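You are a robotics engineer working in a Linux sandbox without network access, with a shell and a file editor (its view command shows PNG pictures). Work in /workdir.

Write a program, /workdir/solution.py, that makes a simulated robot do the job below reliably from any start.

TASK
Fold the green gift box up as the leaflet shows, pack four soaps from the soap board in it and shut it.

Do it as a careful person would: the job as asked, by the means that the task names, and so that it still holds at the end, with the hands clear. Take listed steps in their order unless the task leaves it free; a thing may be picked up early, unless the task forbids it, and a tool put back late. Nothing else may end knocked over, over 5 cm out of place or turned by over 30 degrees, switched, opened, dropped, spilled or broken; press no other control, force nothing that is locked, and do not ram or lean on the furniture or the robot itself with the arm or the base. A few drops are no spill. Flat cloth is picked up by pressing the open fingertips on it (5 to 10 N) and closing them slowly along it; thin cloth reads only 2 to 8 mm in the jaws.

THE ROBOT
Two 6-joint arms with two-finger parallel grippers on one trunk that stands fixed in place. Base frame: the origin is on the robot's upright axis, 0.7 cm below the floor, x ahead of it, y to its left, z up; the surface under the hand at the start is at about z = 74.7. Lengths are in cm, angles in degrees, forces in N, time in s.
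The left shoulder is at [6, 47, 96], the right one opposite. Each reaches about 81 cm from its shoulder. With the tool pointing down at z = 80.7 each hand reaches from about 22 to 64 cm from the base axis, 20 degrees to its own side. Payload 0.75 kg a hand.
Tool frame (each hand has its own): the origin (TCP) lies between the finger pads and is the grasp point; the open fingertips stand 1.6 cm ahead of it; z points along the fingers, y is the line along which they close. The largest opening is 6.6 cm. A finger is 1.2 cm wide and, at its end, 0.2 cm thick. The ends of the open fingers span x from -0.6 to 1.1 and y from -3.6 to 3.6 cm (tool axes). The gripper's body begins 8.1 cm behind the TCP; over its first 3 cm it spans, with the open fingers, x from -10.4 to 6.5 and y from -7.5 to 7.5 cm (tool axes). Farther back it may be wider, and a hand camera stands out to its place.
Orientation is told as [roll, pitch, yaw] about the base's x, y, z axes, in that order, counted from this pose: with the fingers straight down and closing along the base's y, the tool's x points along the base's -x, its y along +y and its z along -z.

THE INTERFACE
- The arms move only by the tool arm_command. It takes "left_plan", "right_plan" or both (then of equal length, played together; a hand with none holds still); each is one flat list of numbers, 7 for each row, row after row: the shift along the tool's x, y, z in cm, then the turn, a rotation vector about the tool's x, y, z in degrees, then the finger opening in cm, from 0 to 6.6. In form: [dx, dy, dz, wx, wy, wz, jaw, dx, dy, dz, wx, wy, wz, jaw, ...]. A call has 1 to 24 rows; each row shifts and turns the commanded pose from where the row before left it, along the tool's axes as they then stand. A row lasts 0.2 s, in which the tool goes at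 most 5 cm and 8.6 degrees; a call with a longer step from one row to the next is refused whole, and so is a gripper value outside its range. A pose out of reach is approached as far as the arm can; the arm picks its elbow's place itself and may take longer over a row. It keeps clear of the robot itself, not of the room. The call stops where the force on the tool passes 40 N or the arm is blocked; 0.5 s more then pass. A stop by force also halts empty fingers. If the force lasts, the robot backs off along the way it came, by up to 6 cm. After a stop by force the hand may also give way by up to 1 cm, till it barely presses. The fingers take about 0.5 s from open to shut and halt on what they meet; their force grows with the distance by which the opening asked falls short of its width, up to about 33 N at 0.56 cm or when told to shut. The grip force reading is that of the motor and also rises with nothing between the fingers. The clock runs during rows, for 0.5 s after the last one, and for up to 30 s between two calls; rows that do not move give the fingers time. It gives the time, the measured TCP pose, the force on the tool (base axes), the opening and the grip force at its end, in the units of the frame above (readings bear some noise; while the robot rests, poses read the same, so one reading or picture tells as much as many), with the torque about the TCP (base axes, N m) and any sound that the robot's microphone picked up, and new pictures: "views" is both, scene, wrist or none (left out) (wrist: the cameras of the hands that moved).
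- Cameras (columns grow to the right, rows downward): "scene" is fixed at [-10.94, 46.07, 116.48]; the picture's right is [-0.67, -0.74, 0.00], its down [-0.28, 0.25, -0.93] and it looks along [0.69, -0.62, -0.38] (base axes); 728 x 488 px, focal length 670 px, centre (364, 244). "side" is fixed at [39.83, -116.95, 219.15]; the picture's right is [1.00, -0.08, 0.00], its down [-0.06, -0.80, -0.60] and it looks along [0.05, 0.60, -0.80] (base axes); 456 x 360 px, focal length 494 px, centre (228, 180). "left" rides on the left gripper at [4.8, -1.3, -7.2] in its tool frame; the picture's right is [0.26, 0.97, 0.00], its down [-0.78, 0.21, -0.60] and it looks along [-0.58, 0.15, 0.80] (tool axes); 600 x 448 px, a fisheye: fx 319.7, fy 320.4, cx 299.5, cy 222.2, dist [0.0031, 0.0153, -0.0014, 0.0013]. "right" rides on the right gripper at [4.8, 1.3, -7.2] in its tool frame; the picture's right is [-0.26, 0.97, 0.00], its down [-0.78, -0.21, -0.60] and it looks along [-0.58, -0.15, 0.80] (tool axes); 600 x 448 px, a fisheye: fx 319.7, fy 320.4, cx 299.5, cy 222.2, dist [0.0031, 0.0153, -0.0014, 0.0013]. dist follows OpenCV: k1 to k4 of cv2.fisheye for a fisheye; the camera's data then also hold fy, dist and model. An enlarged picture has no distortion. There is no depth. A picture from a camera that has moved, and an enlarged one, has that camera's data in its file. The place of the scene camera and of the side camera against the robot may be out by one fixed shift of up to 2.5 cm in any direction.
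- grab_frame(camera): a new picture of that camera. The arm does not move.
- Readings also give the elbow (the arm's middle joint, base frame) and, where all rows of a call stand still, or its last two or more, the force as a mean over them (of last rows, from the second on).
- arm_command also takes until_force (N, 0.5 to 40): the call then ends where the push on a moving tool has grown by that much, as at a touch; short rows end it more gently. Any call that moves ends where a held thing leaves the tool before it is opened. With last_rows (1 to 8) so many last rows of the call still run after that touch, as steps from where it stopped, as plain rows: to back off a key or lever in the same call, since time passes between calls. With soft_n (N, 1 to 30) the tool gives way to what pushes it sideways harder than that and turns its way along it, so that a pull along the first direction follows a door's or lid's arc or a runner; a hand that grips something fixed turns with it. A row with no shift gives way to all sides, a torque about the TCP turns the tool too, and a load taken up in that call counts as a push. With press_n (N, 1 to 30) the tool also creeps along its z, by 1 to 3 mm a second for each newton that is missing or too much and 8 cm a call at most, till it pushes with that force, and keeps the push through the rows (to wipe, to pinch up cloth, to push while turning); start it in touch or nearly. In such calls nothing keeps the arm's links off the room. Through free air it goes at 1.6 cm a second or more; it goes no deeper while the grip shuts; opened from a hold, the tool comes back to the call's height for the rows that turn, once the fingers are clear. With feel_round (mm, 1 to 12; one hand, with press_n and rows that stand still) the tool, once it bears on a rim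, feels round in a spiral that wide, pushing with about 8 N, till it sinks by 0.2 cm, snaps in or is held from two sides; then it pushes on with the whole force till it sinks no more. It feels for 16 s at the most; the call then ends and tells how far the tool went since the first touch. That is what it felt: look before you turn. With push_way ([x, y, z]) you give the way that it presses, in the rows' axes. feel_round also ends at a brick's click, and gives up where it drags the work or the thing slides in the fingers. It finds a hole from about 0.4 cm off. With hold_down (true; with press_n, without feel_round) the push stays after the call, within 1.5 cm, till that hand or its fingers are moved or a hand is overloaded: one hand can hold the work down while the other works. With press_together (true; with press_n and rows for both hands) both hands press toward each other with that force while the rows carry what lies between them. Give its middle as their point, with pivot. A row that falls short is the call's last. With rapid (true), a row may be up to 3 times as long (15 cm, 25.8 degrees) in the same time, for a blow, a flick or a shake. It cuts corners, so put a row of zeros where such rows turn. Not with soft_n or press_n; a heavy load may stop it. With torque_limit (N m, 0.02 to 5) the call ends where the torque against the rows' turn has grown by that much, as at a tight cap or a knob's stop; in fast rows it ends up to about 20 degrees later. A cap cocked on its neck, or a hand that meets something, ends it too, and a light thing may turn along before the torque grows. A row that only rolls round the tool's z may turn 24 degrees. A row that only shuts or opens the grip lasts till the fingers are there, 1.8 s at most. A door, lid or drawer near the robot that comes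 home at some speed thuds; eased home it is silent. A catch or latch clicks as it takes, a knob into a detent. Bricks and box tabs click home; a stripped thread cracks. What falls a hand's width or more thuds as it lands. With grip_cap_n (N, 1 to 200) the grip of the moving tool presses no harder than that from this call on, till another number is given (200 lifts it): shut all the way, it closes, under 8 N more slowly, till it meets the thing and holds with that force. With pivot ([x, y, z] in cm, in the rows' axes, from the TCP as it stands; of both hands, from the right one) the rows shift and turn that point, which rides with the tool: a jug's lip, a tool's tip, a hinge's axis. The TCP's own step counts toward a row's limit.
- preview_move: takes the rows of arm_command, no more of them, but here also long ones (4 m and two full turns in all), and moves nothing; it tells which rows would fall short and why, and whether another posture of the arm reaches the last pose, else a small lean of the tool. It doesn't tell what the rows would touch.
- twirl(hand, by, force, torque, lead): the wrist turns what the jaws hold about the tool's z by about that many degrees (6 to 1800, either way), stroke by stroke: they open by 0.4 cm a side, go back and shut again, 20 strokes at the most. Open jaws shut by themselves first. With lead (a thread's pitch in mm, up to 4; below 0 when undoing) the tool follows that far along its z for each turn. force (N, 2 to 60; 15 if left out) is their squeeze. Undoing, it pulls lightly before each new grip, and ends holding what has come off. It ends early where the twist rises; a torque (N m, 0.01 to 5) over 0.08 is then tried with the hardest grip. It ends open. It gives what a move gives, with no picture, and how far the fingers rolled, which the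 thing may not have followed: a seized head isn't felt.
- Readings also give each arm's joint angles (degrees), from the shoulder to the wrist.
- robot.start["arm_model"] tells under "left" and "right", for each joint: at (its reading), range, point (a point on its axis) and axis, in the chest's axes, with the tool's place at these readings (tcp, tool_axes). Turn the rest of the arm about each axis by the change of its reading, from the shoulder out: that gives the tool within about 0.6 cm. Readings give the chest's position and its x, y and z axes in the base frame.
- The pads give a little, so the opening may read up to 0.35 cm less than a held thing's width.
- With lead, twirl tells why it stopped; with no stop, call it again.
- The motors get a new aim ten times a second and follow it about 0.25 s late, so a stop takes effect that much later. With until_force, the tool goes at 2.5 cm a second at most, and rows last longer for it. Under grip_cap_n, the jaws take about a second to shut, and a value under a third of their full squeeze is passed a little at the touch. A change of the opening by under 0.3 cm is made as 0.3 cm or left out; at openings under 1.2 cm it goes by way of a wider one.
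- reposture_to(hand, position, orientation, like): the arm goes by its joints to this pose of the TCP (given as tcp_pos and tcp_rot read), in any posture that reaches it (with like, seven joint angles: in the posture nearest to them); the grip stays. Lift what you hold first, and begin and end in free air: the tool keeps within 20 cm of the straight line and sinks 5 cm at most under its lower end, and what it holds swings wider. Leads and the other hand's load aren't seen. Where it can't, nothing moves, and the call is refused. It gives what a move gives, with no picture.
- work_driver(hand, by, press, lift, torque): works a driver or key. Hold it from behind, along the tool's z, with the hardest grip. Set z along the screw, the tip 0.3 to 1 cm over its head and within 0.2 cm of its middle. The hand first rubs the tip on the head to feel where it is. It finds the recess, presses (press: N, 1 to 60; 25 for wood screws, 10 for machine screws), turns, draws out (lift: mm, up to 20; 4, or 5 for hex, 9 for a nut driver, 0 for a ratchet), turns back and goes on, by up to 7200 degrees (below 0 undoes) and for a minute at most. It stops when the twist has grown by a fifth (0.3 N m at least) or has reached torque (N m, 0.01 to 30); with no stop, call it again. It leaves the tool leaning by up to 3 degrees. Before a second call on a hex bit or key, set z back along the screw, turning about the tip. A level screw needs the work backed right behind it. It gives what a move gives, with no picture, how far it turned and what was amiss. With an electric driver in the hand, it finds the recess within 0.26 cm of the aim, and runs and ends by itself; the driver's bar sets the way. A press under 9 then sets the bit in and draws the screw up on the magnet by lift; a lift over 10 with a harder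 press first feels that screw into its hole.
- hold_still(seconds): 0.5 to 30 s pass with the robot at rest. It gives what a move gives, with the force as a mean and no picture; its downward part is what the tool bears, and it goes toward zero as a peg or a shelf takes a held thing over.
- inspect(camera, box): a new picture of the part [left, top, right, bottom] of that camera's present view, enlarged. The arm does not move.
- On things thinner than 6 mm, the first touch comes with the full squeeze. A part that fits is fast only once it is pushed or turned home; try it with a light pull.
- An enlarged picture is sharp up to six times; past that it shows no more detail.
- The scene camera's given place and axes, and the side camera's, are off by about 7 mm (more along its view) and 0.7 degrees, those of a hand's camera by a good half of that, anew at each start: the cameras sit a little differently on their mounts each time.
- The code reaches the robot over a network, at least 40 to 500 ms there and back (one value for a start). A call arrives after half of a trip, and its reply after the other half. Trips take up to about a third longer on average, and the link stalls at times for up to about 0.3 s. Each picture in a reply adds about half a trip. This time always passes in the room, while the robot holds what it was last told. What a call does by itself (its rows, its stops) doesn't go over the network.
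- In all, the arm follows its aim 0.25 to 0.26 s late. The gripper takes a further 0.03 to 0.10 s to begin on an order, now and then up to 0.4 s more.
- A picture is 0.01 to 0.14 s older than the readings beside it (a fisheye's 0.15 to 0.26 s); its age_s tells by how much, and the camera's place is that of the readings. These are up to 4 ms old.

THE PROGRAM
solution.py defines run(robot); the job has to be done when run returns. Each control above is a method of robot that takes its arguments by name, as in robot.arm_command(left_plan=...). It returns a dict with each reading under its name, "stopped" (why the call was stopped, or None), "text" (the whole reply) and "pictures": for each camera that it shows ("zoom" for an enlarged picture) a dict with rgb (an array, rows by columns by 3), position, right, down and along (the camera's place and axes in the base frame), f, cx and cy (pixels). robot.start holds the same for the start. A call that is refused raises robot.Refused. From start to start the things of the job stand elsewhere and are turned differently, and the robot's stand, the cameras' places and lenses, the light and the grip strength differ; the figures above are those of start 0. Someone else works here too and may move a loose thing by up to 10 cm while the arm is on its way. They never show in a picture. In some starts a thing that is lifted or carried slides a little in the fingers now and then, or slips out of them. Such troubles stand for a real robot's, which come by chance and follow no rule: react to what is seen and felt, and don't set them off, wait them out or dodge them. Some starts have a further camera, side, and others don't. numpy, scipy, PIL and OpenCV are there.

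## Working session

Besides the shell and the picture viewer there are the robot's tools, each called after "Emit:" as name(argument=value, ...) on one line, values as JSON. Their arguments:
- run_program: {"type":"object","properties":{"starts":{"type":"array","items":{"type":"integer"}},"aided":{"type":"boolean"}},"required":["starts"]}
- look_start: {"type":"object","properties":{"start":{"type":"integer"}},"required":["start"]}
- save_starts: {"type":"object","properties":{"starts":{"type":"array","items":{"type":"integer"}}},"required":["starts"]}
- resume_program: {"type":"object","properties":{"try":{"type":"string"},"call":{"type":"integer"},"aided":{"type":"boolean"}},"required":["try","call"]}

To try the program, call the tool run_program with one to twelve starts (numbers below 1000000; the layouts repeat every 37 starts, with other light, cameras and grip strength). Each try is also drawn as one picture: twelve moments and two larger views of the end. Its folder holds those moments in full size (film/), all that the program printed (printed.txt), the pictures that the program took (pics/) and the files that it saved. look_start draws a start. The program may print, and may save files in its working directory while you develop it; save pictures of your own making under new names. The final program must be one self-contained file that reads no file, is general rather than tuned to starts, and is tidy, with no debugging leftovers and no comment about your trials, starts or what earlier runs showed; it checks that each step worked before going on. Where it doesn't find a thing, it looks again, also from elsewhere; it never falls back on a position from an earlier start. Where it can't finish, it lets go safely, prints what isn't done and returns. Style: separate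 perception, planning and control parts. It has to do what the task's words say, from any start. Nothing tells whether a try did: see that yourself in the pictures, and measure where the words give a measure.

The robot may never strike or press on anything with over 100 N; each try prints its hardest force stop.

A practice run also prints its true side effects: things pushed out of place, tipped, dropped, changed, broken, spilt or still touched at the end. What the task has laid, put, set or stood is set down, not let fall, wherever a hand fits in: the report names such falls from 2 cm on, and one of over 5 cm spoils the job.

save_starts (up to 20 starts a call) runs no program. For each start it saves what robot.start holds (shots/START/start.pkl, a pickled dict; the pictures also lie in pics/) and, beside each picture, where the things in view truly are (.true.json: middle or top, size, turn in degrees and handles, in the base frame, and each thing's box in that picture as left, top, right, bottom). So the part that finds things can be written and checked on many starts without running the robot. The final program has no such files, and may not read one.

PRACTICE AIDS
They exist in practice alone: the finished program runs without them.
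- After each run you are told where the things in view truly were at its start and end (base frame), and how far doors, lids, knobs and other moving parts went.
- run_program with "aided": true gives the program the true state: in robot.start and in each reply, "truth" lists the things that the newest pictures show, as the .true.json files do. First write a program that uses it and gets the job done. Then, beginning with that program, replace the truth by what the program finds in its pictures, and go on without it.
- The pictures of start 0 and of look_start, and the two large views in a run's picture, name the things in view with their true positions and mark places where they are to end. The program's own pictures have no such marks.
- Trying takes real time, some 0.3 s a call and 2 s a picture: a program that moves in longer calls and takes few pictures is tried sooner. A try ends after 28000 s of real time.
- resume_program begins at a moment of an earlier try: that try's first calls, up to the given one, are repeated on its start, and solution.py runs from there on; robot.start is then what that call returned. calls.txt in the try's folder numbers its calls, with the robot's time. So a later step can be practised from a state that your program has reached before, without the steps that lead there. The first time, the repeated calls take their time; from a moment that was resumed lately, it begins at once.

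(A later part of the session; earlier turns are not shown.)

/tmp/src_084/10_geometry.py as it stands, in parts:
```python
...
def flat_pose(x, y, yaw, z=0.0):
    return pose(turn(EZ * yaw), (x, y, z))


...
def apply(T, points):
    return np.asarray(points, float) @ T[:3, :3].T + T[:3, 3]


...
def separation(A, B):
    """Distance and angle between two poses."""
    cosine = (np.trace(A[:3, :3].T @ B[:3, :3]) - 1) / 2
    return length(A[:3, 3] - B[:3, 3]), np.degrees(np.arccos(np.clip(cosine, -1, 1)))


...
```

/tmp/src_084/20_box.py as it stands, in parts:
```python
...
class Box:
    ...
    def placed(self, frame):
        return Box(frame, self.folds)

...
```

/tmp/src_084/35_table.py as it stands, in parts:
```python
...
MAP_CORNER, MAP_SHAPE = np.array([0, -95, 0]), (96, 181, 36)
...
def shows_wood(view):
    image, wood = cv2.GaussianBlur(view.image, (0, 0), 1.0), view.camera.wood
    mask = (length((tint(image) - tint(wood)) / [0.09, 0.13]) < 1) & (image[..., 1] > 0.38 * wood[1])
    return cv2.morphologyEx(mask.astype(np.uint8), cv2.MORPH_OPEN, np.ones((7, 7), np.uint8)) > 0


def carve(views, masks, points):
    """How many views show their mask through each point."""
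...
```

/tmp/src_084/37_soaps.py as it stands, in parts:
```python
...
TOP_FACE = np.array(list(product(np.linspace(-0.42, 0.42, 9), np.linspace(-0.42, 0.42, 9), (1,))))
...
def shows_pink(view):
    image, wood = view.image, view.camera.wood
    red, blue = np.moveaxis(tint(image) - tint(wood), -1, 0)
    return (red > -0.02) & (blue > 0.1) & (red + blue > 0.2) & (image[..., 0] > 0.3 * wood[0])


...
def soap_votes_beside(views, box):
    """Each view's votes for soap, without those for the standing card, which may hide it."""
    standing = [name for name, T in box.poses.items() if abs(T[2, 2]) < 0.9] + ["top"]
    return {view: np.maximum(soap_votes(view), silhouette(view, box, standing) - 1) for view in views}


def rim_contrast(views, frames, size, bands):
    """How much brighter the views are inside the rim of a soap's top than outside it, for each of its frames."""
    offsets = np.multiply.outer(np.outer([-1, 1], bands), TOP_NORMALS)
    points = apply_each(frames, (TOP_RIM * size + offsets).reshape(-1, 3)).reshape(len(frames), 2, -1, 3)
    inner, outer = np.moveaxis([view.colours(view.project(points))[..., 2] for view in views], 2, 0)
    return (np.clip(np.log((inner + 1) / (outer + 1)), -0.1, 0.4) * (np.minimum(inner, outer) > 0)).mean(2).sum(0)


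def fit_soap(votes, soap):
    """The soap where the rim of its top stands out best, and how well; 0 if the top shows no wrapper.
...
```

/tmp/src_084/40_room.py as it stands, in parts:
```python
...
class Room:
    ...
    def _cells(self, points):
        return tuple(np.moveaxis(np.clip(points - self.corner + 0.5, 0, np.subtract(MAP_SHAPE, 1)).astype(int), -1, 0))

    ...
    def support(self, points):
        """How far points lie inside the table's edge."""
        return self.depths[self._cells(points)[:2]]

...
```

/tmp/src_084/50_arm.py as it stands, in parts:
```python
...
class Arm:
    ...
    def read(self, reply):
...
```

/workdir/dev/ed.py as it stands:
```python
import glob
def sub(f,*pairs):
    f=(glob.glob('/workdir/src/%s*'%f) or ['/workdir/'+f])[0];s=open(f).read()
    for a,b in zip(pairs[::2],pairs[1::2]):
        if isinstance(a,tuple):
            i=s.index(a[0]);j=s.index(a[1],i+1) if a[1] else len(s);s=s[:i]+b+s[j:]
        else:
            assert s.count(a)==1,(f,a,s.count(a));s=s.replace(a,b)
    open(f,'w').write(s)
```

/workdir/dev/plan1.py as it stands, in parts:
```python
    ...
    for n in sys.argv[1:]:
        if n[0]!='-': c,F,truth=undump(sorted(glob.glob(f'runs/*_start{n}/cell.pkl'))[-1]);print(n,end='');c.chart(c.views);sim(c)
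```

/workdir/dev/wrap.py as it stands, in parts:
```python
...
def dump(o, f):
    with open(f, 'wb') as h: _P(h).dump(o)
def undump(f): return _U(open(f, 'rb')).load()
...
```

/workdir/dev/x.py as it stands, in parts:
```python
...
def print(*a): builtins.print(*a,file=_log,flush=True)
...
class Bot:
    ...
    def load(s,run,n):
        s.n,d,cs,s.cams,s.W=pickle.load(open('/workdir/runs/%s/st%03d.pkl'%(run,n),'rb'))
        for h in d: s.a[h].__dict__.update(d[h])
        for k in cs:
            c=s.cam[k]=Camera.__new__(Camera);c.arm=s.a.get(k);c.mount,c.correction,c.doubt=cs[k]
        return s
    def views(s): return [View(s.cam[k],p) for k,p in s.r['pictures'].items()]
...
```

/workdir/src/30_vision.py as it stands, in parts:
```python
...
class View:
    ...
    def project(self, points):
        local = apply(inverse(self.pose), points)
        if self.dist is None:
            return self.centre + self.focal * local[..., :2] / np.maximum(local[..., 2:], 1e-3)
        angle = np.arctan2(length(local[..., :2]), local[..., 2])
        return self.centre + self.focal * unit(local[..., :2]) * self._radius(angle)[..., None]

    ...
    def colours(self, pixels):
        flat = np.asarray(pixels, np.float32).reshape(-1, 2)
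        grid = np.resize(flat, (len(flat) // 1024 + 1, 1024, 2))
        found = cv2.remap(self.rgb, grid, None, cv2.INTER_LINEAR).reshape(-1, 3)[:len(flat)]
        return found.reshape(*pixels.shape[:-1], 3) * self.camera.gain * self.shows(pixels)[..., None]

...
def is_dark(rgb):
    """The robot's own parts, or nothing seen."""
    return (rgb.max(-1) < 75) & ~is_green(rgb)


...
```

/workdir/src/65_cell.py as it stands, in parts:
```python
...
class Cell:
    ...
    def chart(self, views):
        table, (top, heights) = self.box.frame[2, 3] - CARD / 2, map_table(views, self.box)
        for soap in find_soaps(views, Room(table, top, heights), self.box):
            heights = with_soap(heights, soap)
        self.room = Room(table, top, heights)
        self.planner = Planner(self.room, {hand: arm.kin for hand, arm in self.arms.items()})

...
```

```bash
cd /workdir && awk '/SLIDE \[ 53.3 -25.2/,/RECOVER/' runs/095_start89/log.txt | cut -c1-170; for s in 78 80 83 91; do echo == $s; grep -E "^SOAP |CARRY|RECOV" runs/095_start$s/log.txt | grep -B3 RECOV | head -14 | cut -c1-150; done
```

```text
SLIDE [ 53.3 -25.2  73.   87. ] [ 48.8 -21.2  73.   52. ]
BEGIN 299 right drag_wall {'name': ('side', -1), 'along': 0, 'flip': -1, 'lean': 0}
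  300 r at [-11.    0.1  11.2] e [ 0.1  0.1 -0. ] F [  2 -10  -1] gap 4.0 /4.0 0.1 
LOOK 303 [ 53.3 -25.3  87. ] [0.  0.1 0.2] 1s
  304 r at [-10.   -0.2   3.6] e [ 0.1 -0.2  0.3] F [ 0 -2  2] gap 4.0 /4.0 0.0 
  305 r at [-10.   -0.1   3.5] e [ 0.1 -0.1  0.2] F [ 1 -2  5] gap 0.22 /0.0 12.0 s-=82 B=[ 53.3 -25.2  87. ]
  306 r at [-4.7 10.   3.7] e [ 0.1 -0.1  0.2] F [ 3 -7 -4] gap 0.22 /0.0 12.7 s-=81 B=[ 49.  -21.2  53.9] tilt=1
  307 r at [-4.4 10.5  3.5] e [0.1 0.  0.2] F [ 0 -2  4] gap 0.22 /0.0 12.2 s-=82 B=[ 48.7 -21.   52.1] tilt=0
  308 r at [-10.    0.1   3.5] e [0.1 0.1 0.2] F [ 1 -1  0] gap 4.03 /4.0 0.1 
  309 r at [-11.2  -0.   11.5] e [ 0.  -0.   0.3] F [ 0  0 -5] gap 4.03 /4.0 0.0 
LOOK 312 [ 48.7 -21.1  52.2] [ 0.  -0.1  0.3] 1s
BEGIN 312 left pin {'point': (-5, 17, 0), 'force': 12, 'lean': 32, 'heading': 70, 'spin': 0}
  313 r at [-31.3  -0.3  31.8] e [-0.  -0.   0.5] F [ 3 -2 -2] gap 6.6 /6.6 0.1 B=[ 48.7 -21.   52.2]
  314 l at [32.4 28.2 25.5] e [-0.   0.1  0.1] F [ 0  8 -2] gap 3.38 /3.4 0.1 
  315 l at [-3.3 16.8 10. ] e [-0.   0.1 -0.1] F [4 6 2] gap 0.22 /0.1 0.0 B=[ 48.7 -21.   52.1]
  316 l at [-5.  17.2  9.2] e [-0.   0.2 -0.1] F [8 9 2] gap 0.0 /0.0 15.3 
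LOOK 319 [ 48.7 -21.1  52.2] [ 0.  -0.1  0.2] 1s
  320 l at [-5.1 17.2  1.6] e [-0.1  0.2 -0.2] F [5 9 3] gap 0.0 /0.0 15.6 
  321 l at [-5.1 17.4 -0. ] e [-0.1  0.4 -0.3] F [-5 -4  9] gap 0.0 /0.0 15.6 B=[ 47.4 -22.   51.9] tilt=35
BEGIN 321 right swing_ear {'name': ('ear', 1, 1), 'flip': -1, 'lean': 0}
322   !! ['heard: thud, thud']
  322 r at [10.9 11.2 10.8] e [ 0.1  0.  -0.1] F [-15   1   0] gap 3.91 /4.0 0.1 tilt=0
LOOK FAILED
LOOK 325 [ 48.7 -21.1  52.2] [1.3 0.9 0.4] 1s
RECOVER 325 <run_path>.Upset: the box is not as expected
== 78
CARRY 798 left [42. 26. 74. 36.] [28.  2. 73.  0.] {'flip': 1, 'lean': 0}
SOAP 802 left [ 0.1 -0.1  0.   1. ] [ 0.1 -0.1  0. ] ev 0.40 was [-0.  -0.1  0. ]
SOAP 804 left [ 0.  0.  0. -1.] [ 0.1 -0.1  0. ] ev 0.00 was [ 0.1 -0.1  0. ]
RECOVER 804 <run_path>.Upset: a soap is not where it should be
CARRY 872 left [42. 26. 74. 35.] [28.  2. 73.  0.] {'flip': 1, 'lean': 0}
SOAP 874 left [0.  0.1 0.  0. ] [ 0.2  0.  -0.1] ev 0.40 was [ 0.2 -0.  -0.1]
SOAP 876 left [ 0.  -0.1  0.   1. ] [ 0.2 -0.  -0.1] ev 0.00 was [ 0.2  0.  -0.1]
RECOVER 876 <run_path>.Upset: a soap is not where it should be
CARRY 935 left [42. 26. 74. 36.] [28.  2. 73.  0.] {'flip': 1, 'lean': 0}
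SOAP 937 left [0.  0.1 0.  0. ] [ 0.1  0.  -0.1] ev 0.40 was [ 0.1 -0.  -0.1]
SOAP 939 left [ 0.  -0.1  0.   0. ] [ 0.1 -0.  -0.1] ev 0.00 was [ 0.1  0.  -0.1]
RECOVER 939 <run_path>.Upset: a soap is not where it should be
CARRY 1006 left [42. 26. 74. 35.] [28.  2. 73.  0.] {'flip': 1, 'lean': 0}
SOAP 1008 left [0.  0.1 0.  1. ] [ 0.1  0.1 -0.1] ev 0.40 was [ 0.2  0.  -0.1]
== 80
RECOVER 632 <run_path>.Upset: the arm was stopped
--
CARRY 945 left [36. 14. 75. 90.] [  28.    2.   74. -180.] {'flip': -1, 'lean': 0}
SOAP 948 left [ 0.  -0.1  0.   0. ] [ 0.  -0.1 -0.1] ev 0.39 was [-0.  -0.1 -0.1]
SOAP 950 left [ 0.1  0.1  0.  19.9] [ 7.5  1.1 -0.1] ev 0.00 was [ 7.5  1.  -0.1]
RECOVER 950 <run_path>.Upset: a soap is not where it should be
== 83
CARRY 1007 right [28.  2. 74.  0.] [ 32. -14.  74.  -8.] {'flip': 1, 'lean': 0}
SOAP 1010 right [-0.3  0.   0.  -1. ] [ 0. -0.  0.] ev 0.39 was [ 0.3 -0.   0. ]
SOAP 1012 right [ -1.5   0.3   0.  -28.9] [-8.1  3.5  0. ] ev 0.00 was [-6.6  3.2  0. ]
RECOVER 1012 <run_path>.Upset: a soap is not where it should be
== 91
RECOVER 512 <run_path>.Upset: the arm was stopped
--
CARRY 894 right [30.  4. 75. -0.] [ 38. -14.  75. -12.] {'flip': -1, 'lean': 0}
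SOAP 898 right [-0.1 -0.1  0.  -0.1] [ 0.1 -0.   0. ] ev 0.40 was [0.2 0.  0. ]
SOAP 900 right [-0.2 -1.3  0.  -3. ] [-6.2  3.3  0. ] ev 0.00 was [-6.   4.6  0. ]
RECOVER 900 <run_path>.Upset: a soap is not where it should be
```

View /workdir/runs/095_start89/film.png

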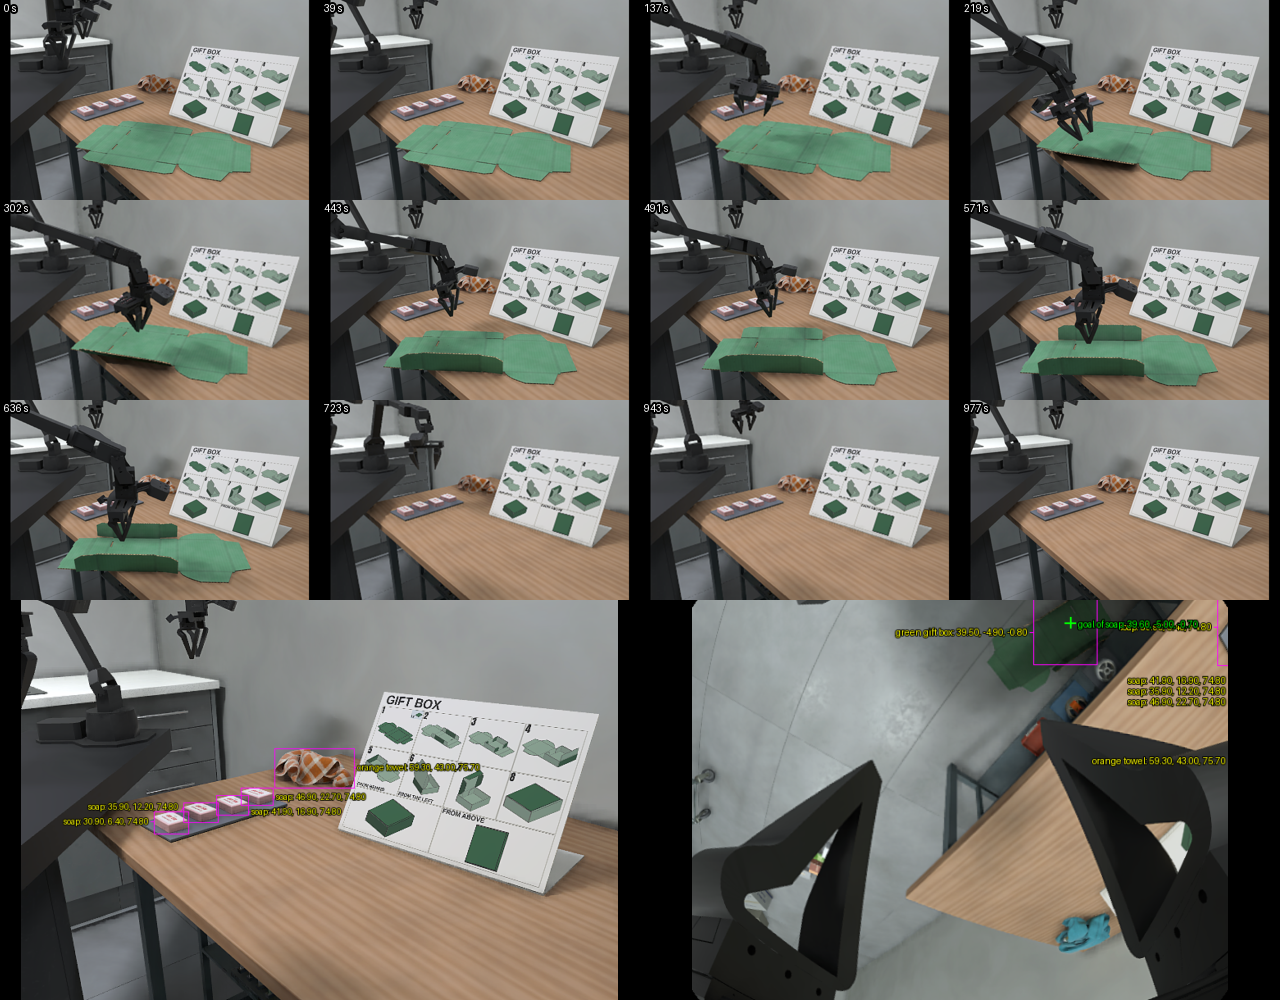

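```bash
cd /workdir && cat src/35_table.py src/37_soaps.py; cat dev/load.py; cat > /tmp/a.py <<'E'
exec(open('/workdir/dev/load.py').read())
ims=[]
for n in (802,804):
    V,b,S,T=undump(f'runs/095_start78/soaps{n:04d}.pkl');v=V[0]
    print([k for k in v.__dict__]);ims.append(v.rgb.astype('u1')[...,::-1])
    print(v.colours(v.project(apply(S[0].frame,[[2.5,1.5,2],[-2.5,-1.5,2],[0,0,2]]))))
cv2.imwrite('pics/m.png',np.hstack(ims))
E
python3 /tmp/a.py
```

```text
# ======================================================================================
# Perception: the table and what stands on it
# ======================================================================================

MAP_CORNER, MAP_SHAPE = np.array([0, -95, 0]), (96, 181, 36)
LEAFLET, LEAFLET_SLOPE = np.array([19.3, 42.0, 26.5]), 1.9


def tint(rgb):
    """Red and blue against green, which shade does not change."""
    return np.log((rgb[..., [0, 2]] + 2) / (rgb[..., [1]] + 2))


def off_blank(points):
    """How far points in the box's frame lie outside the flat blank."""
    return np.min([panel.outside(points) for panel in PANELS.values()], 0)


def balance_colours(views, blank):
    """Set each camera's gains so that table and card lie alike on either side of the test for green."""
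    def samples(camera, points):
        rgb = np.vstack([view.colours(view.project(apply(blank.frame, points))) for view in views if view.camera is camera])
        return rgb[~is_dark(rgb)]

    grid = np.array(list(product(range(-20, 21), range(-39, 25), (0,))))
    for camera in {view.camera for view in views}:
        wood, card = samples(camera, grid[np.abs(off_blank(grid) - 3) < 1]), samples(camera, grid[off_blank(grid) < -1])
        divide = np.median(tint(card)[:, 0]) + 0.3 if len(card) else np.inf
        wood = wood[tint(wood)[:, 0] > divide]
        if min(len(wood), len(card)) >= 30:
            red, blue = np.exp([-0.2, -0.25] - (np.median(tint(wood), 0) + np.median(tint(card), 0)) / 2)
            camera.gain *= np.float32([red, 1, blue])
            camera.wood = np.median(wood / wood[:, [1]], 0) * np.median(wood[:, 1]) * [red, 1, blue]


def shows_wood(view):
    image, wood = cv2.GaussianBlur(view.image, (0, 0), 1.0), view.camera.wood
    mask = (length((tint(image) - tint(wood)) / [0.09, 0.13]) < 1) & (image[..., 1] > 0.38 * wood[1])
    return cv2.morphologyEx(mask.astype(np.uint8), cv2.MORPH_OPEN, np.ones((7, 7), np.uint8)) > 0


def carve(views, masks, points):
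    """How many views show their mask through each point."""
    count = np.zeros(points.shape[:-1], int)
    for view, mask in zip(views, masks):
        pixels = view.project(points)
        columns, rows = np.moveaxis(np.clip(np.round(pixels), 0, view.size - 1).astype(int), -1, 0)
        count += mask[rows, columns] & view.shows(pixels)
    return count


def with_leaflet(heights, bareness):
    """The heights with the leaflet's slope put in. It is the one tall thing; being hollow, it is found by its foot."""
    foot = [(x, y, 0) for x in (1, 2, 4, 7) for y in range(-20, 21, 2)]
    around = [(x, y, 0) for x in (-1, -2, -4) for y in range(-22, 23, 2)] + list(product(range(7), (-23, -22, 22, 23), (0,)))
    votes = np.pad(np.stack([-bareness, bareness], -1), ((25, 25), (25, 25), (0, 0)))
    cell, yaw, score = best_match(votes, 25, np.array(foot + around), [0] * len(foot) + [1] * len(around), range(-80, 81, 2))
    if score < 0.45:
        return heights
    cells = np.stack([*np.indices(heights.shape), 0 * heights], -1)
    depth, aside, _ = np.moveaxis(apply(inverse(flat_pose(*cell, yaw)), cells), -1, 0)
    slope = np.clip(LEAFLET_SLOPE * (depth + 0.8), 0, LEAFLET[2] + 1)
    return np.where((depth > -1.5) & (np.abs(aside) < LEAFLET[1] / 2 + 1), slope, np.minimum(heights, 9))


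def map_table(views, blank):
    """Maps, in cells of 1 cm, of where the table is and of how high things may stand on it."""
    cells = np.moveaxis(np.indices((*MAP_SHAPE[:2], 28)), 0, -1) + MAP_CORNER + EZ * (blank.frame[2, 3] - CARD / 2)
    woods = [shows_wood(view) for view in views]
    grounds = [wood | ndimage.binary_dilation(silhouette(view, blank) & is_green(view.image), iterations=4)
               for view, wood in zip(views, woods)]
    clear = carve(views, grounds, cells)
    covered = carve(views, [~ground & ~is_dark(view.image) for view, ground in zip(views, grounds)], cells[:, :, 0])
    free = clear > (covered[..., None] > 1)
    patches, _ = ndimage.label(ndimage.binary_opening(free[..., 0], iterations=2))
    bare = (patches == np.bincount(patches[patches > 0]).argmax()) & (carve(views, woods, cells[:, :, 0]) > 1)
    hull = cv2.convexHull(np.argwhere(ndimage.binary_opening(bare, iterations=2))[:, ::-1].astype(np.int32))
    top = cv2.fillConvexPoly(np.zeros(MAP_SHAPE[:2], np.uint8), hull, 1) > 0
    in_sight = ndimage.binary_erosion(top, iterations=2) & (cells[:, :, 0, 0] > 20)
    heights = np.where(free.any(-1), free.argmax(-1), free.shape[-1]) * in_sight
    heights = with_leaflet(heights, top * (clear[..., 0] - covered) / (clear[..., 0] + covered + 0.5))
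    return top, heights * (off_blank(apply(inverse(blank.frame), cells[:, :, 0])) > 0.8)


# ======================================================================================
# Perception: the soaps
# ======================================================================================

class Soap(namedtuple("Soap", "frame size")):
    """A soap as it lies; its frame is in the middle of its underside."""

    def placed(self, frame):
        return self._replace(frame=frame)

    def corners(self):
        return apply(self.frame, CUBE * self.size)


CUBE = np.array(list(product((-0.5, 0.5), (-0.5, 0.5), (0, 1))))
TOP_FACE = np.array(list(product(np.linspace(-0.42, 0.42, 9), np.linspace(-0.42, 0.42, 9), (1,))))
TOP_NORMALS = np.repeat([EX, -EX, EY, -EY], 7, 0)
TOP_RIM = 0.95 * EZ + TOP_NORMALS / 2 + np.cross(EZ, TOP_NORMALS) * np.tile(np.linspace(-0.42, 0.42, 7), 4)[:, None]
SOAP_POSTURES = [(SOAP, 0.5), (SOAP, 2.3), (SOAP[[0, 2, 1]], 0.3)]


def shows_pink(view):
    image, wood = view.image, view.camera.wood
    red, blue = np.moveaxis(tint(image) - tint(wood), -1, 0)
    return (red > -0.02) & (blue > 0.1) & (red + blue > 0.2) & (image[..., 0] > 0.3 * wood[0])


def soap_votes(view):
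    """1 where a view shows the pink or white of a wrapper, -1 where it shows something else and 0 in the dark.

    A label in the shade is as grey as the board; it is told by the pink round it.
    """
    image, wood, pink = view.image, view.camera.wood, shows_pink(view).astype(np.uint8)
    framed = np.zeros_like(pink)
    for outline in cv2.findContours(pink, cv2.RETR_EXTERNAL, cv2.CHAIN_APPROX_SIMPLE)[0]:
        cv2.fillConvexPoly(framed, cv2.convexHull(outline), 1)
    white = ((tint(image) - tint(wood))[..., 1] > 0.12 - 0.06 * framed) & (image[..., 0] > (0.92 - 0.42 * framed) * wood[0])
    soap = cv2.morphologyEx(pink | white | (view.rgb.min(-1) > 235), cv2.MORPH_CLOSE, np.ones((3, 3), np.uint8))
    return np.where(soap, 1, np.where(is_dark(image), 0, -1)).astype(np.int8)


def soap_votes_beside(views, box):
    """Each view's votes for soap, without those for the standing card, which may hide it."""
    standing = [name for name, T in box.poses.items() if abs(T[2, 2]) < 0.9] + ["top"]
    return {view: np.maximum(soap_votes(view), silhouette(view, box, standing) - 1) for view in views}


def rim_contrast(views, frames, size, bands):
    """How much brighter the views are inside the rim of a soap's top than outside it, for each of its frames."""
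    offsets = np.multiply.outer(np.outer([-1, 1], bands), TOP_NORMALS)
    points = apply_each(frames, (TOP_RIM * size + offsets).reshape(-1, 3)).reshape(len(frames), 2, -1, 3)
    inner, outer = np.moveaxis([view.colours(view.project(points))[..., 2] for view in views], 2, 0)
    return (np.clip(np.log((inner + 1) / (outer + 1)), -0.1, 0.4) * (np.minimum(inner, outer) > 0)).mean(2).sum(0)


def fit_soap(votes, soap):
    """The soap where the rim of its top stands out best, and how well; 0 if the top shows no wrapper.

    Its height stays as it is unless there are several views.
    """
    views = [view for view in votes if view.shows(view.project(soap.corners())).any()] or list(votes)
    changes = np.array(list(product((0, -1, 1), repeat=4))) * [1, 1, 15, 0.7 * (len(views) > 1)]
    all_round = np.array(list(product((0, -1, 1), (0, -1, 1), range(-150, 150, 25), (0,))))
    for k, step in enumerate([0.6, *np.repeat([0.6, 0.3, 0.15, 0.07], 2)]):
        frames = soap.frame @ [flat_pose(*change) for change in step * (changes if k else all_round)]
        contrasts = rim_contrast(views, frames, soap.size, np.linspace(0.1, 0.4 + step, 3))
        soap = soap.placed(frames[contrasts.argmax()])
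    top = apply(soap.frame, TOP_FACE * soap.size)
    wrapper, other = (carve(views, [votes[view] == kind for view in views], top).mean() for kind in (1, -1))
    return soap, contrasts.max() / (wrapper + other) if wrapper > 0.3 + 2 * other else 0.0


def find_soaps(views, room, box):
    """The four soaps, as far as the views show them. Pink tells them from other white things."""
    votes = soap_votes_beside(views, box)
    grid = np.moveaxis(np.indices((170, 280, 1)), 0, -1)[:, :, 0] / 2 + [8, -75, room.table + 2.3]
    wrapper, other = (carve(views, [vote == kind for vote in votes.values()], grid) for kind in (1, -1))
    pink = carve(views, map(shows_pink, views), grid)
    likely = (wrapper >= 1) & (wrapper >= 2 * other) & (room.support(grid) > 0) & (room.clearance(grid + 10 * EZ) > 1)
    inside = np.array(list(product(range(-6, 7, 2), range(-3, 4, 2), (0,))))
    around = np.array([*product(range(-6, 7, 2), (-6, 6), (0,)), *product((-8, 8), range(-4, 5, 2), (0,))])
    field, found = np.stack([np.where(likely, 1.0, -1.0), np.where(likely, -1.0, 1.0)], -1), []
    for _ in range(8):
        cell, yaw, score = best_match(field, 12, np.vstack([inside, around]), [0] * len(inside) + [1] * len(around), range(0, 180, 10))
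        if score < 0.25:
            break
        place = grid[tuple(cell + 12)]
        near = length(grid - place) < 3.5
        field[near, 0] = -3
        fits = [fit_soap(votes, Soap(flat_pose(*place[:2], yaw, room.table + level), size)) for size, level in SOAP_POSTURES]
        soap, evidence = max(fits, key=lambda fit: fit[1])
        fresh = all(separation(soap.frame, known.frame)[0] > 1.8 for _, known in found)
        if evidence > 0.2 and fresh and pink[near].sum() > 0.03 * wrapper[near].sum():
            found.append((evidence, soap.placed(shift(z=max(0, room.table - soap.frame[2, 3])) @ soap.frame)))
    return [soap for _, soap in sorted(found, key=lambda entry: -entry[0])[:4]]


def with_soap(heights, soap):
    """The heights, cut down to a soap's own round the place where it lies."""
    near = length(np.moveaxis(np.indices(heights.shape), 0, -1) + MAP_CORNER[:2] - soap.frame[:2, 3]) < 9
    return np.where(near, np.minimum(heights, 3), heights)


import glob,pickle,json,sys,time
for f in sorted(glob.glob('/workdir/src/*.py')): exec(compile(open(f).read(),f,'exec'))
exec(open("/workdir/dev/wrap.py").read())
np.set_printoptions(precision=2,suppress=True,linewidth=200)
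def draw(view,box,col=(255,0,255),S=1):
    im=np.ascontiguousarray(cv2.resize(view.rgb.astype('u1'),None,fx=S,fy=S)[...,::-1])
    for n,T in box.poses.items():
        P=apply(T,np.c_[RIMS[n][0],np.zeros(len(RIMS[n][0]))]+[0,0,np.sign((view.pose[:3,3]-T[:3,3])@T[:3,2])*.15])
        for q in view.project(P[~box.hides(P,view.pose[:3,3])]):
            if abs(q).max()<2000: cv2.circle(im,tuple(np.round((q+.5)*S-.5).astype(int).tolist()),1,col,-1)
    return im
def sheet(ims,cols,w=500,out='/workdir/pics/m.png'):
    ims=[cv2.resize(i,(w,w*3//4),interpolation=cv2.INTER_AREA) for i in ims]
    while len(ims)%cols: ims.append(0*ims[0])
    cv2.imwrite(out,np.vstack([np.hstack(ims[i:i+cols]) for i in range(0,len(ims),cols)]))
['camera', 'joints', 'focal', 'size', 'dist', 'centre', 'rgb', '_pose', '_correction']
[[200.12 213.74 198.94]
 [207.11 222.03 216.97]
 [198.04 188.12 181.82]]
['camera', 'joints', 'focal', 'size', 'dist', 'centre', 'rgb', '_pose', '_correction']
[[116.59 125.92 111.85]
 [201.79 216.66 211.69]
 [190.69 183.84 174.41]]
```

View /workdir/pics/m.png

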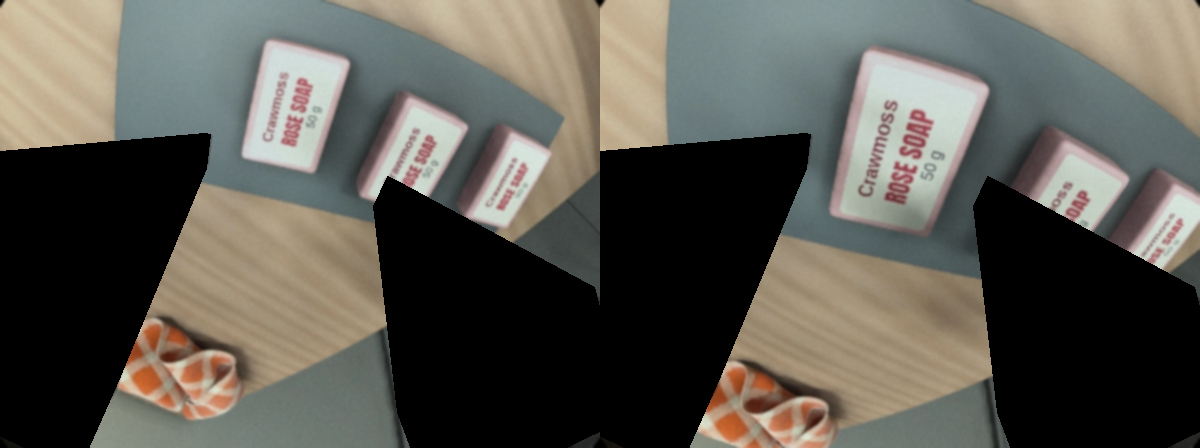

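```bash
cd /workdir && cat > dev/close.py <<'E'
exec(open('/workdir/dev/load.py').read())
R=[];rng=np.random.default_rng(0)
for f in sorted(sum([glob.glob(f'runs/{g}*/soaps*.pkl') for g in sys.argv[1:]],[])):
    V,b,S,T=undump(f);v=V[0];votes=soap_votes_beside(V,b);pk=shows_pink(v)
    for k in range(3):
        s0=S[0] if k==0 else S[0].placed(S[0].frame@flat_pose(rng.uniform(-8,8),rng.uniform(-5,5),rng.uniform(-20,20)))
        s,ev=fit_soap(votes,s0);top=apply(s.frame,TOP_FACE*s.size)
        w,o,p=(carve(V,[m],top).mean() for m in (votes[v]==1,votes[v]==-1,pk))
        c=rim_contrast(V,s.frame[None],s.size,np.linspace(.1,.47,3))[0]
        R.append((f[5:],k,c,w,o,p,ev,np.dot(separation(s.frame,s0.frame),[1,.1]),np.dot(separation(s.frame,S[0].frame),[1,.1])))
pickle.dump(R,open('/tmp/R.pkl','wb'))
A=np.array([r[1:] for r in R]);t=(A[:,0]==0)
print(t.sum(),'c w o p ev');print(np.percentile(A[t,1:6],[0,2,5,10,50,90,100],axis=0))
for r in R:
    if r[1]==0 and (r[6]<.25 or r[4]>.12): print(r[0],np.array(r[2:]))
print('synthetic, kept near the false place')
F=A[(A[:,0]>0)&(A[:,6]<3)&(A[:,7]>1)];print(len(F));print(F[np.argsort(-F[:,1])][:15,1:])
E
timeout 550 python3 dev/close.py 095 090 087
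```

```text
344 c w o p ev
[[0.05 0.   0.   0.   0.  ]
 [0.32 0.58 0.   0.11 0.  ]
 [0.36 0.88 0.   0.14 0.3 ]
 [0.37 1.   0.   0.15 0.36]
 [0.4  1.   0.   0.33 0.4 ]
 [0.4  1.   0.   0.41 0.4 ]
 [0.4  1.   1.   0.78 0.4 ]]
090_start64/soaps0959.pkl [0.05 0.   0.   0.   0.   8.23 8.23]
095_start78/soaps0771.pkl [0.37 0.78 0.22 0.19 0.37 0.   0.  ]
095_start78/soaps0804.pkl [0.37 0.58 0.42 0.16 0.   0.   0.  ]
095_start78/soaps0876.pkl [0.37 0.64 0.36 0.22 0.   0.   0.  ]
095_start78/soaps0939.pkl [0.37 0.62 0.38 0.25 0.   0.   0.  ]
095_start78/soaps1010.pkl [0.37 0.6  0.4  0.2  0.   0.18 0.18]
095_start78/soaps1084.pkl [0.37 0.59 0.41 0.21 0.   0.07 0.07]
095_start78/soaps1146.pkl [0.4  0.88 0.12 0.14 0.4  0.07 0.07]
095_start78/soaps1148.pkl [0.37 0.6  0.4  0.16 0.   0.   0.  ]
095_start78/soaps1223.pkl [0.37 0.59 0.41 0.21 0.   0.   0.  ]
095_start78/soaps1296.pkl [0.37 0.58 0.42 0.15 0.   0.   0.  ]
095_start78/soaps1365.pkl [0.4  0.88 0.12 0.15 0.4  0.   0.  ]
095_start78/soaps1367.pkl [0.37 0.57 0.43 0.23 0.   0.   0.  ]
095_start78/soaps1443.pkl [0.37 0.6  0.4  0.2  0.   0.07 0.07]
095_start78/soaps1514.pkl [0.37 0.57 0.43 0.23 0.   0.   0.  ]
095_start78/soaps1588.pkl [0.4  0.88 0.12 0.14 0.4  0.07 0.07]
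095_start78/soaps1590.pkl [0.37 0.63 0.37 0.17 0.   0.   0.  ]
095_start80/soaps0950.pkl [0.09 0.   1.   0.   0.   0.   0.  ]
095_start83/soaps1012.pkl [0.13 0.   0.98 0.   0.   0.18 0.18]
095_start91/soaps0900.pkl [0.12 0.   0.96 0.   0.   0.6  0.6 ]
synthetic, kept near the false place
112
[[0.4  1.   0.   0.33 0.4  2.62 8.35]
 [0.2  0.35 0.65 0.05 0.   2.01 2.65]
 [0.19 0.43 0.57 0.05 0.   2.13 2.84]
 [0.18 0.67 0.33 0.27 0.   1.18 2.33]
 [0.18 0.65 0.35 0.22 0.   2.52 1.81]
 [0.18 0.78 0.22 0.41 0.18 1.02 2.04]
 [0.17 0.   1.   0.   0.   1.29 9.51]
 [0.17 0.65 0.3  0.32 0.   1.96 3.7 ]
 [0.17 0.67 0.33 0.2  0.   2.39 2.51]
 [0.17 0.64 0.36 0.2  0.   0.23 4.23]
 [0.16 0.67 0.33 0.27 0.   2.8  1.61]
 [0.16 0.   0.99 0.   0.   2.2  7.86]
 [0.16 0.44 0.56 0.16 0.   1.07 2.61]
 [0.16 0.53 0.47 0.12 0.   2.31 2.71]
 [0.16 0.67 0.16 0.31 0.19 2.5  2.59]]
```

```bash
cd /workdir && python3 - <<'E'
import sys; sys.path.insert(0,'dev')
from ed import sub
sub('37','''    Its height stays as it is unless there are several views.
''','''    A single view is a close one: it does not tell the height, and much of the wrapper may lie in the hand's shadow.
''','''    return soap, contrasts.max() / (wrapper + other) if wrapper > 0.3 + 2 * other else 0.0
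''','''    least = 0.3 + 2 * other if len(votes) > 1 else 0.3 - 0.2 * other
    return soap, contrasts.max() / (wrapper + other) if wrapper > least else 0.0
''')
sub('65','evidence < 0.15','evidence < 0.21')
E
cat > dev/edge.py <<'E'
exec(open('/workdir/dev/load.py').read())
import warnings;warnings.simplefilter('ignore')
ims=[];S=5
for n in sys.argv[1:]:
    c,F,truth=undump(sorted(glob.glob(f'runs/*_start{n}/cell.pkl'))[-1]);c.chart(c.views);R=c.room
    x,y=np.meshgrid(np.arange(80,10,-1/S),np.arange(45,-65,-1/S),indexing='ij');P=np.stack([x,y,0*x+R.table],-1)
    C=np.array([v.colours(v.project(P)) for v in c.views]);C[is_dark(C)]=np.nan
    im=np.ascontiguousarray(np.nan_to_num(np.nanmedian(C,0)).clip(0,255).astype('u1')[...,::-1])
    W=[shows_wood(v) for v in c.views];w=carve(c.views,W,P);o=carve(c.views,[~a&~is_dark(v.image) for a,v in zip(W,c.views)],P)
    im2=np.ascontiguousarray(np.stack([0*w,w*25,o*25],-1).clip(0,255).astype('u1'))
    for i in (im,im2): cv2.drawContours(i,cv2.findContours((R.support(P)>0).astype('u1'),cv2.RETR_LIST,cv2.CHAIN_APPROX_NONE)[0],-1,(255,255,0),1)
    cv2.putText(im,n,(5,20),0,.7,(255,255,255),2);ims.append(np.hstack([im,im2]))
cv2.imwrite('pics/m.png',np.vstack(ims))
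E
timeout 500 python3 dev/edge.py 89; python3 -c "
import json;print([t['name'] for t in json.load(open('shots/15/pics/000_side.true.json'))])" 2>&1 | tail -1 | cut -c1-600
```

```text
TypeError: string indices must be integers, not 'str'
```

View /workdir/pics/m.png

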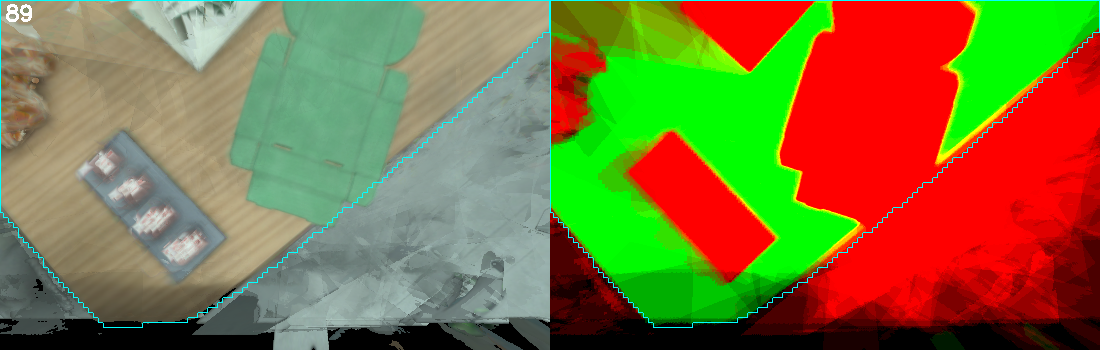

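```bash
cd /workdir && python3 - <<'E'
import sys; sys.path.insert(0,'dev')
from ed import sub
sub('35','''def map_table(views, blank):
    """Maps, in cells of 1 cm, of where the table is and of how high things may stand on it."""
''','''def hull_of(mask):
    corners = cv2.convexHull(np.argwhere(ndimage.binary_opening(mask, iterations=2))[:, ::-1].astype(np.int32))
    return cv2.fillConvexPoly(np.zeros(mask.shape, np.uint8), corners, 1) > 0


def map_table(views, blank):
    """Maps, in cells of 1 cm, of where the table is and of how high things may stand on it.

    From outside, the table's wooden edge passes for more table, so only what nearly all views agree on counts as support.
    """
''','''    hull = cv2.convexHull(np.argwhere(ndimage.binary_opening(bare, iterations=2))[:, ::-1].astype(np.int32))
    top = cv2.fillConvexPoly(np.zeros(MAP_SHAPE[:2], np.uint8), hull, 1) > 0
''','''    top, support = hull_of(bare), hull_of(bare & (clear[..., 0] > 6 * covered))
''','''    return top, heights * (off''','''    return support, heights * (off''')
E
cat > /tmp/a.py <<'E'
exec(open('/workdir/dev/load.py').read())
import warnings;warnings.simplefilter('ignore')
H=[];_h=hull_of
def hull_of(m): H.append(_h(m));return H[-1]
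ims=[];S=2.5
for n in sys.argv[1:]:
    c,F,truth=undump(sorted(glob.glob(f'runs/*_start{n}/cell.pkl'))[-1]);map_table(c.views,c.box);R=c.room
    x,y=np.meshgrid(np.arange(90,5,-1/S),np.arange(60,-80,-1/S),indexing='ij');P=np.stack([x,y,0*x+R.table],-1)
    C=np.array([v.colours(v.project(P)) for v in c.views]);C[is_dark(C)]=np.nan
    im=np.ascontiguousarray(np.nan_to_num(np.nanmedian(C,0)).clip(0,255).astype('u1')[...,::-1])
    for h,col in zip(H[-2:],((255,255,0),(0,0,255))): cv2.drawContours(im,cv2.findContours(h[R._cells(P)[:2]].astype('u1'),cv2.RETR_LIST,cv2.CHAIN_APPROX_NONE)[0],-1,col,1)
    cv2.putText(im,n,(5,20),0,.7,(255,255,255),2);ims.append(im)
cv2.imwrite('pics/m.png',np.vstack([np.hstack(ims[i:i+4]) for i in range(0,len(ims),4)]))
E
timeout 570 python3 /tmp/a.py 74 75 78 80 81 83 89 91 94 95 101 104
```

```text
(no output)
```

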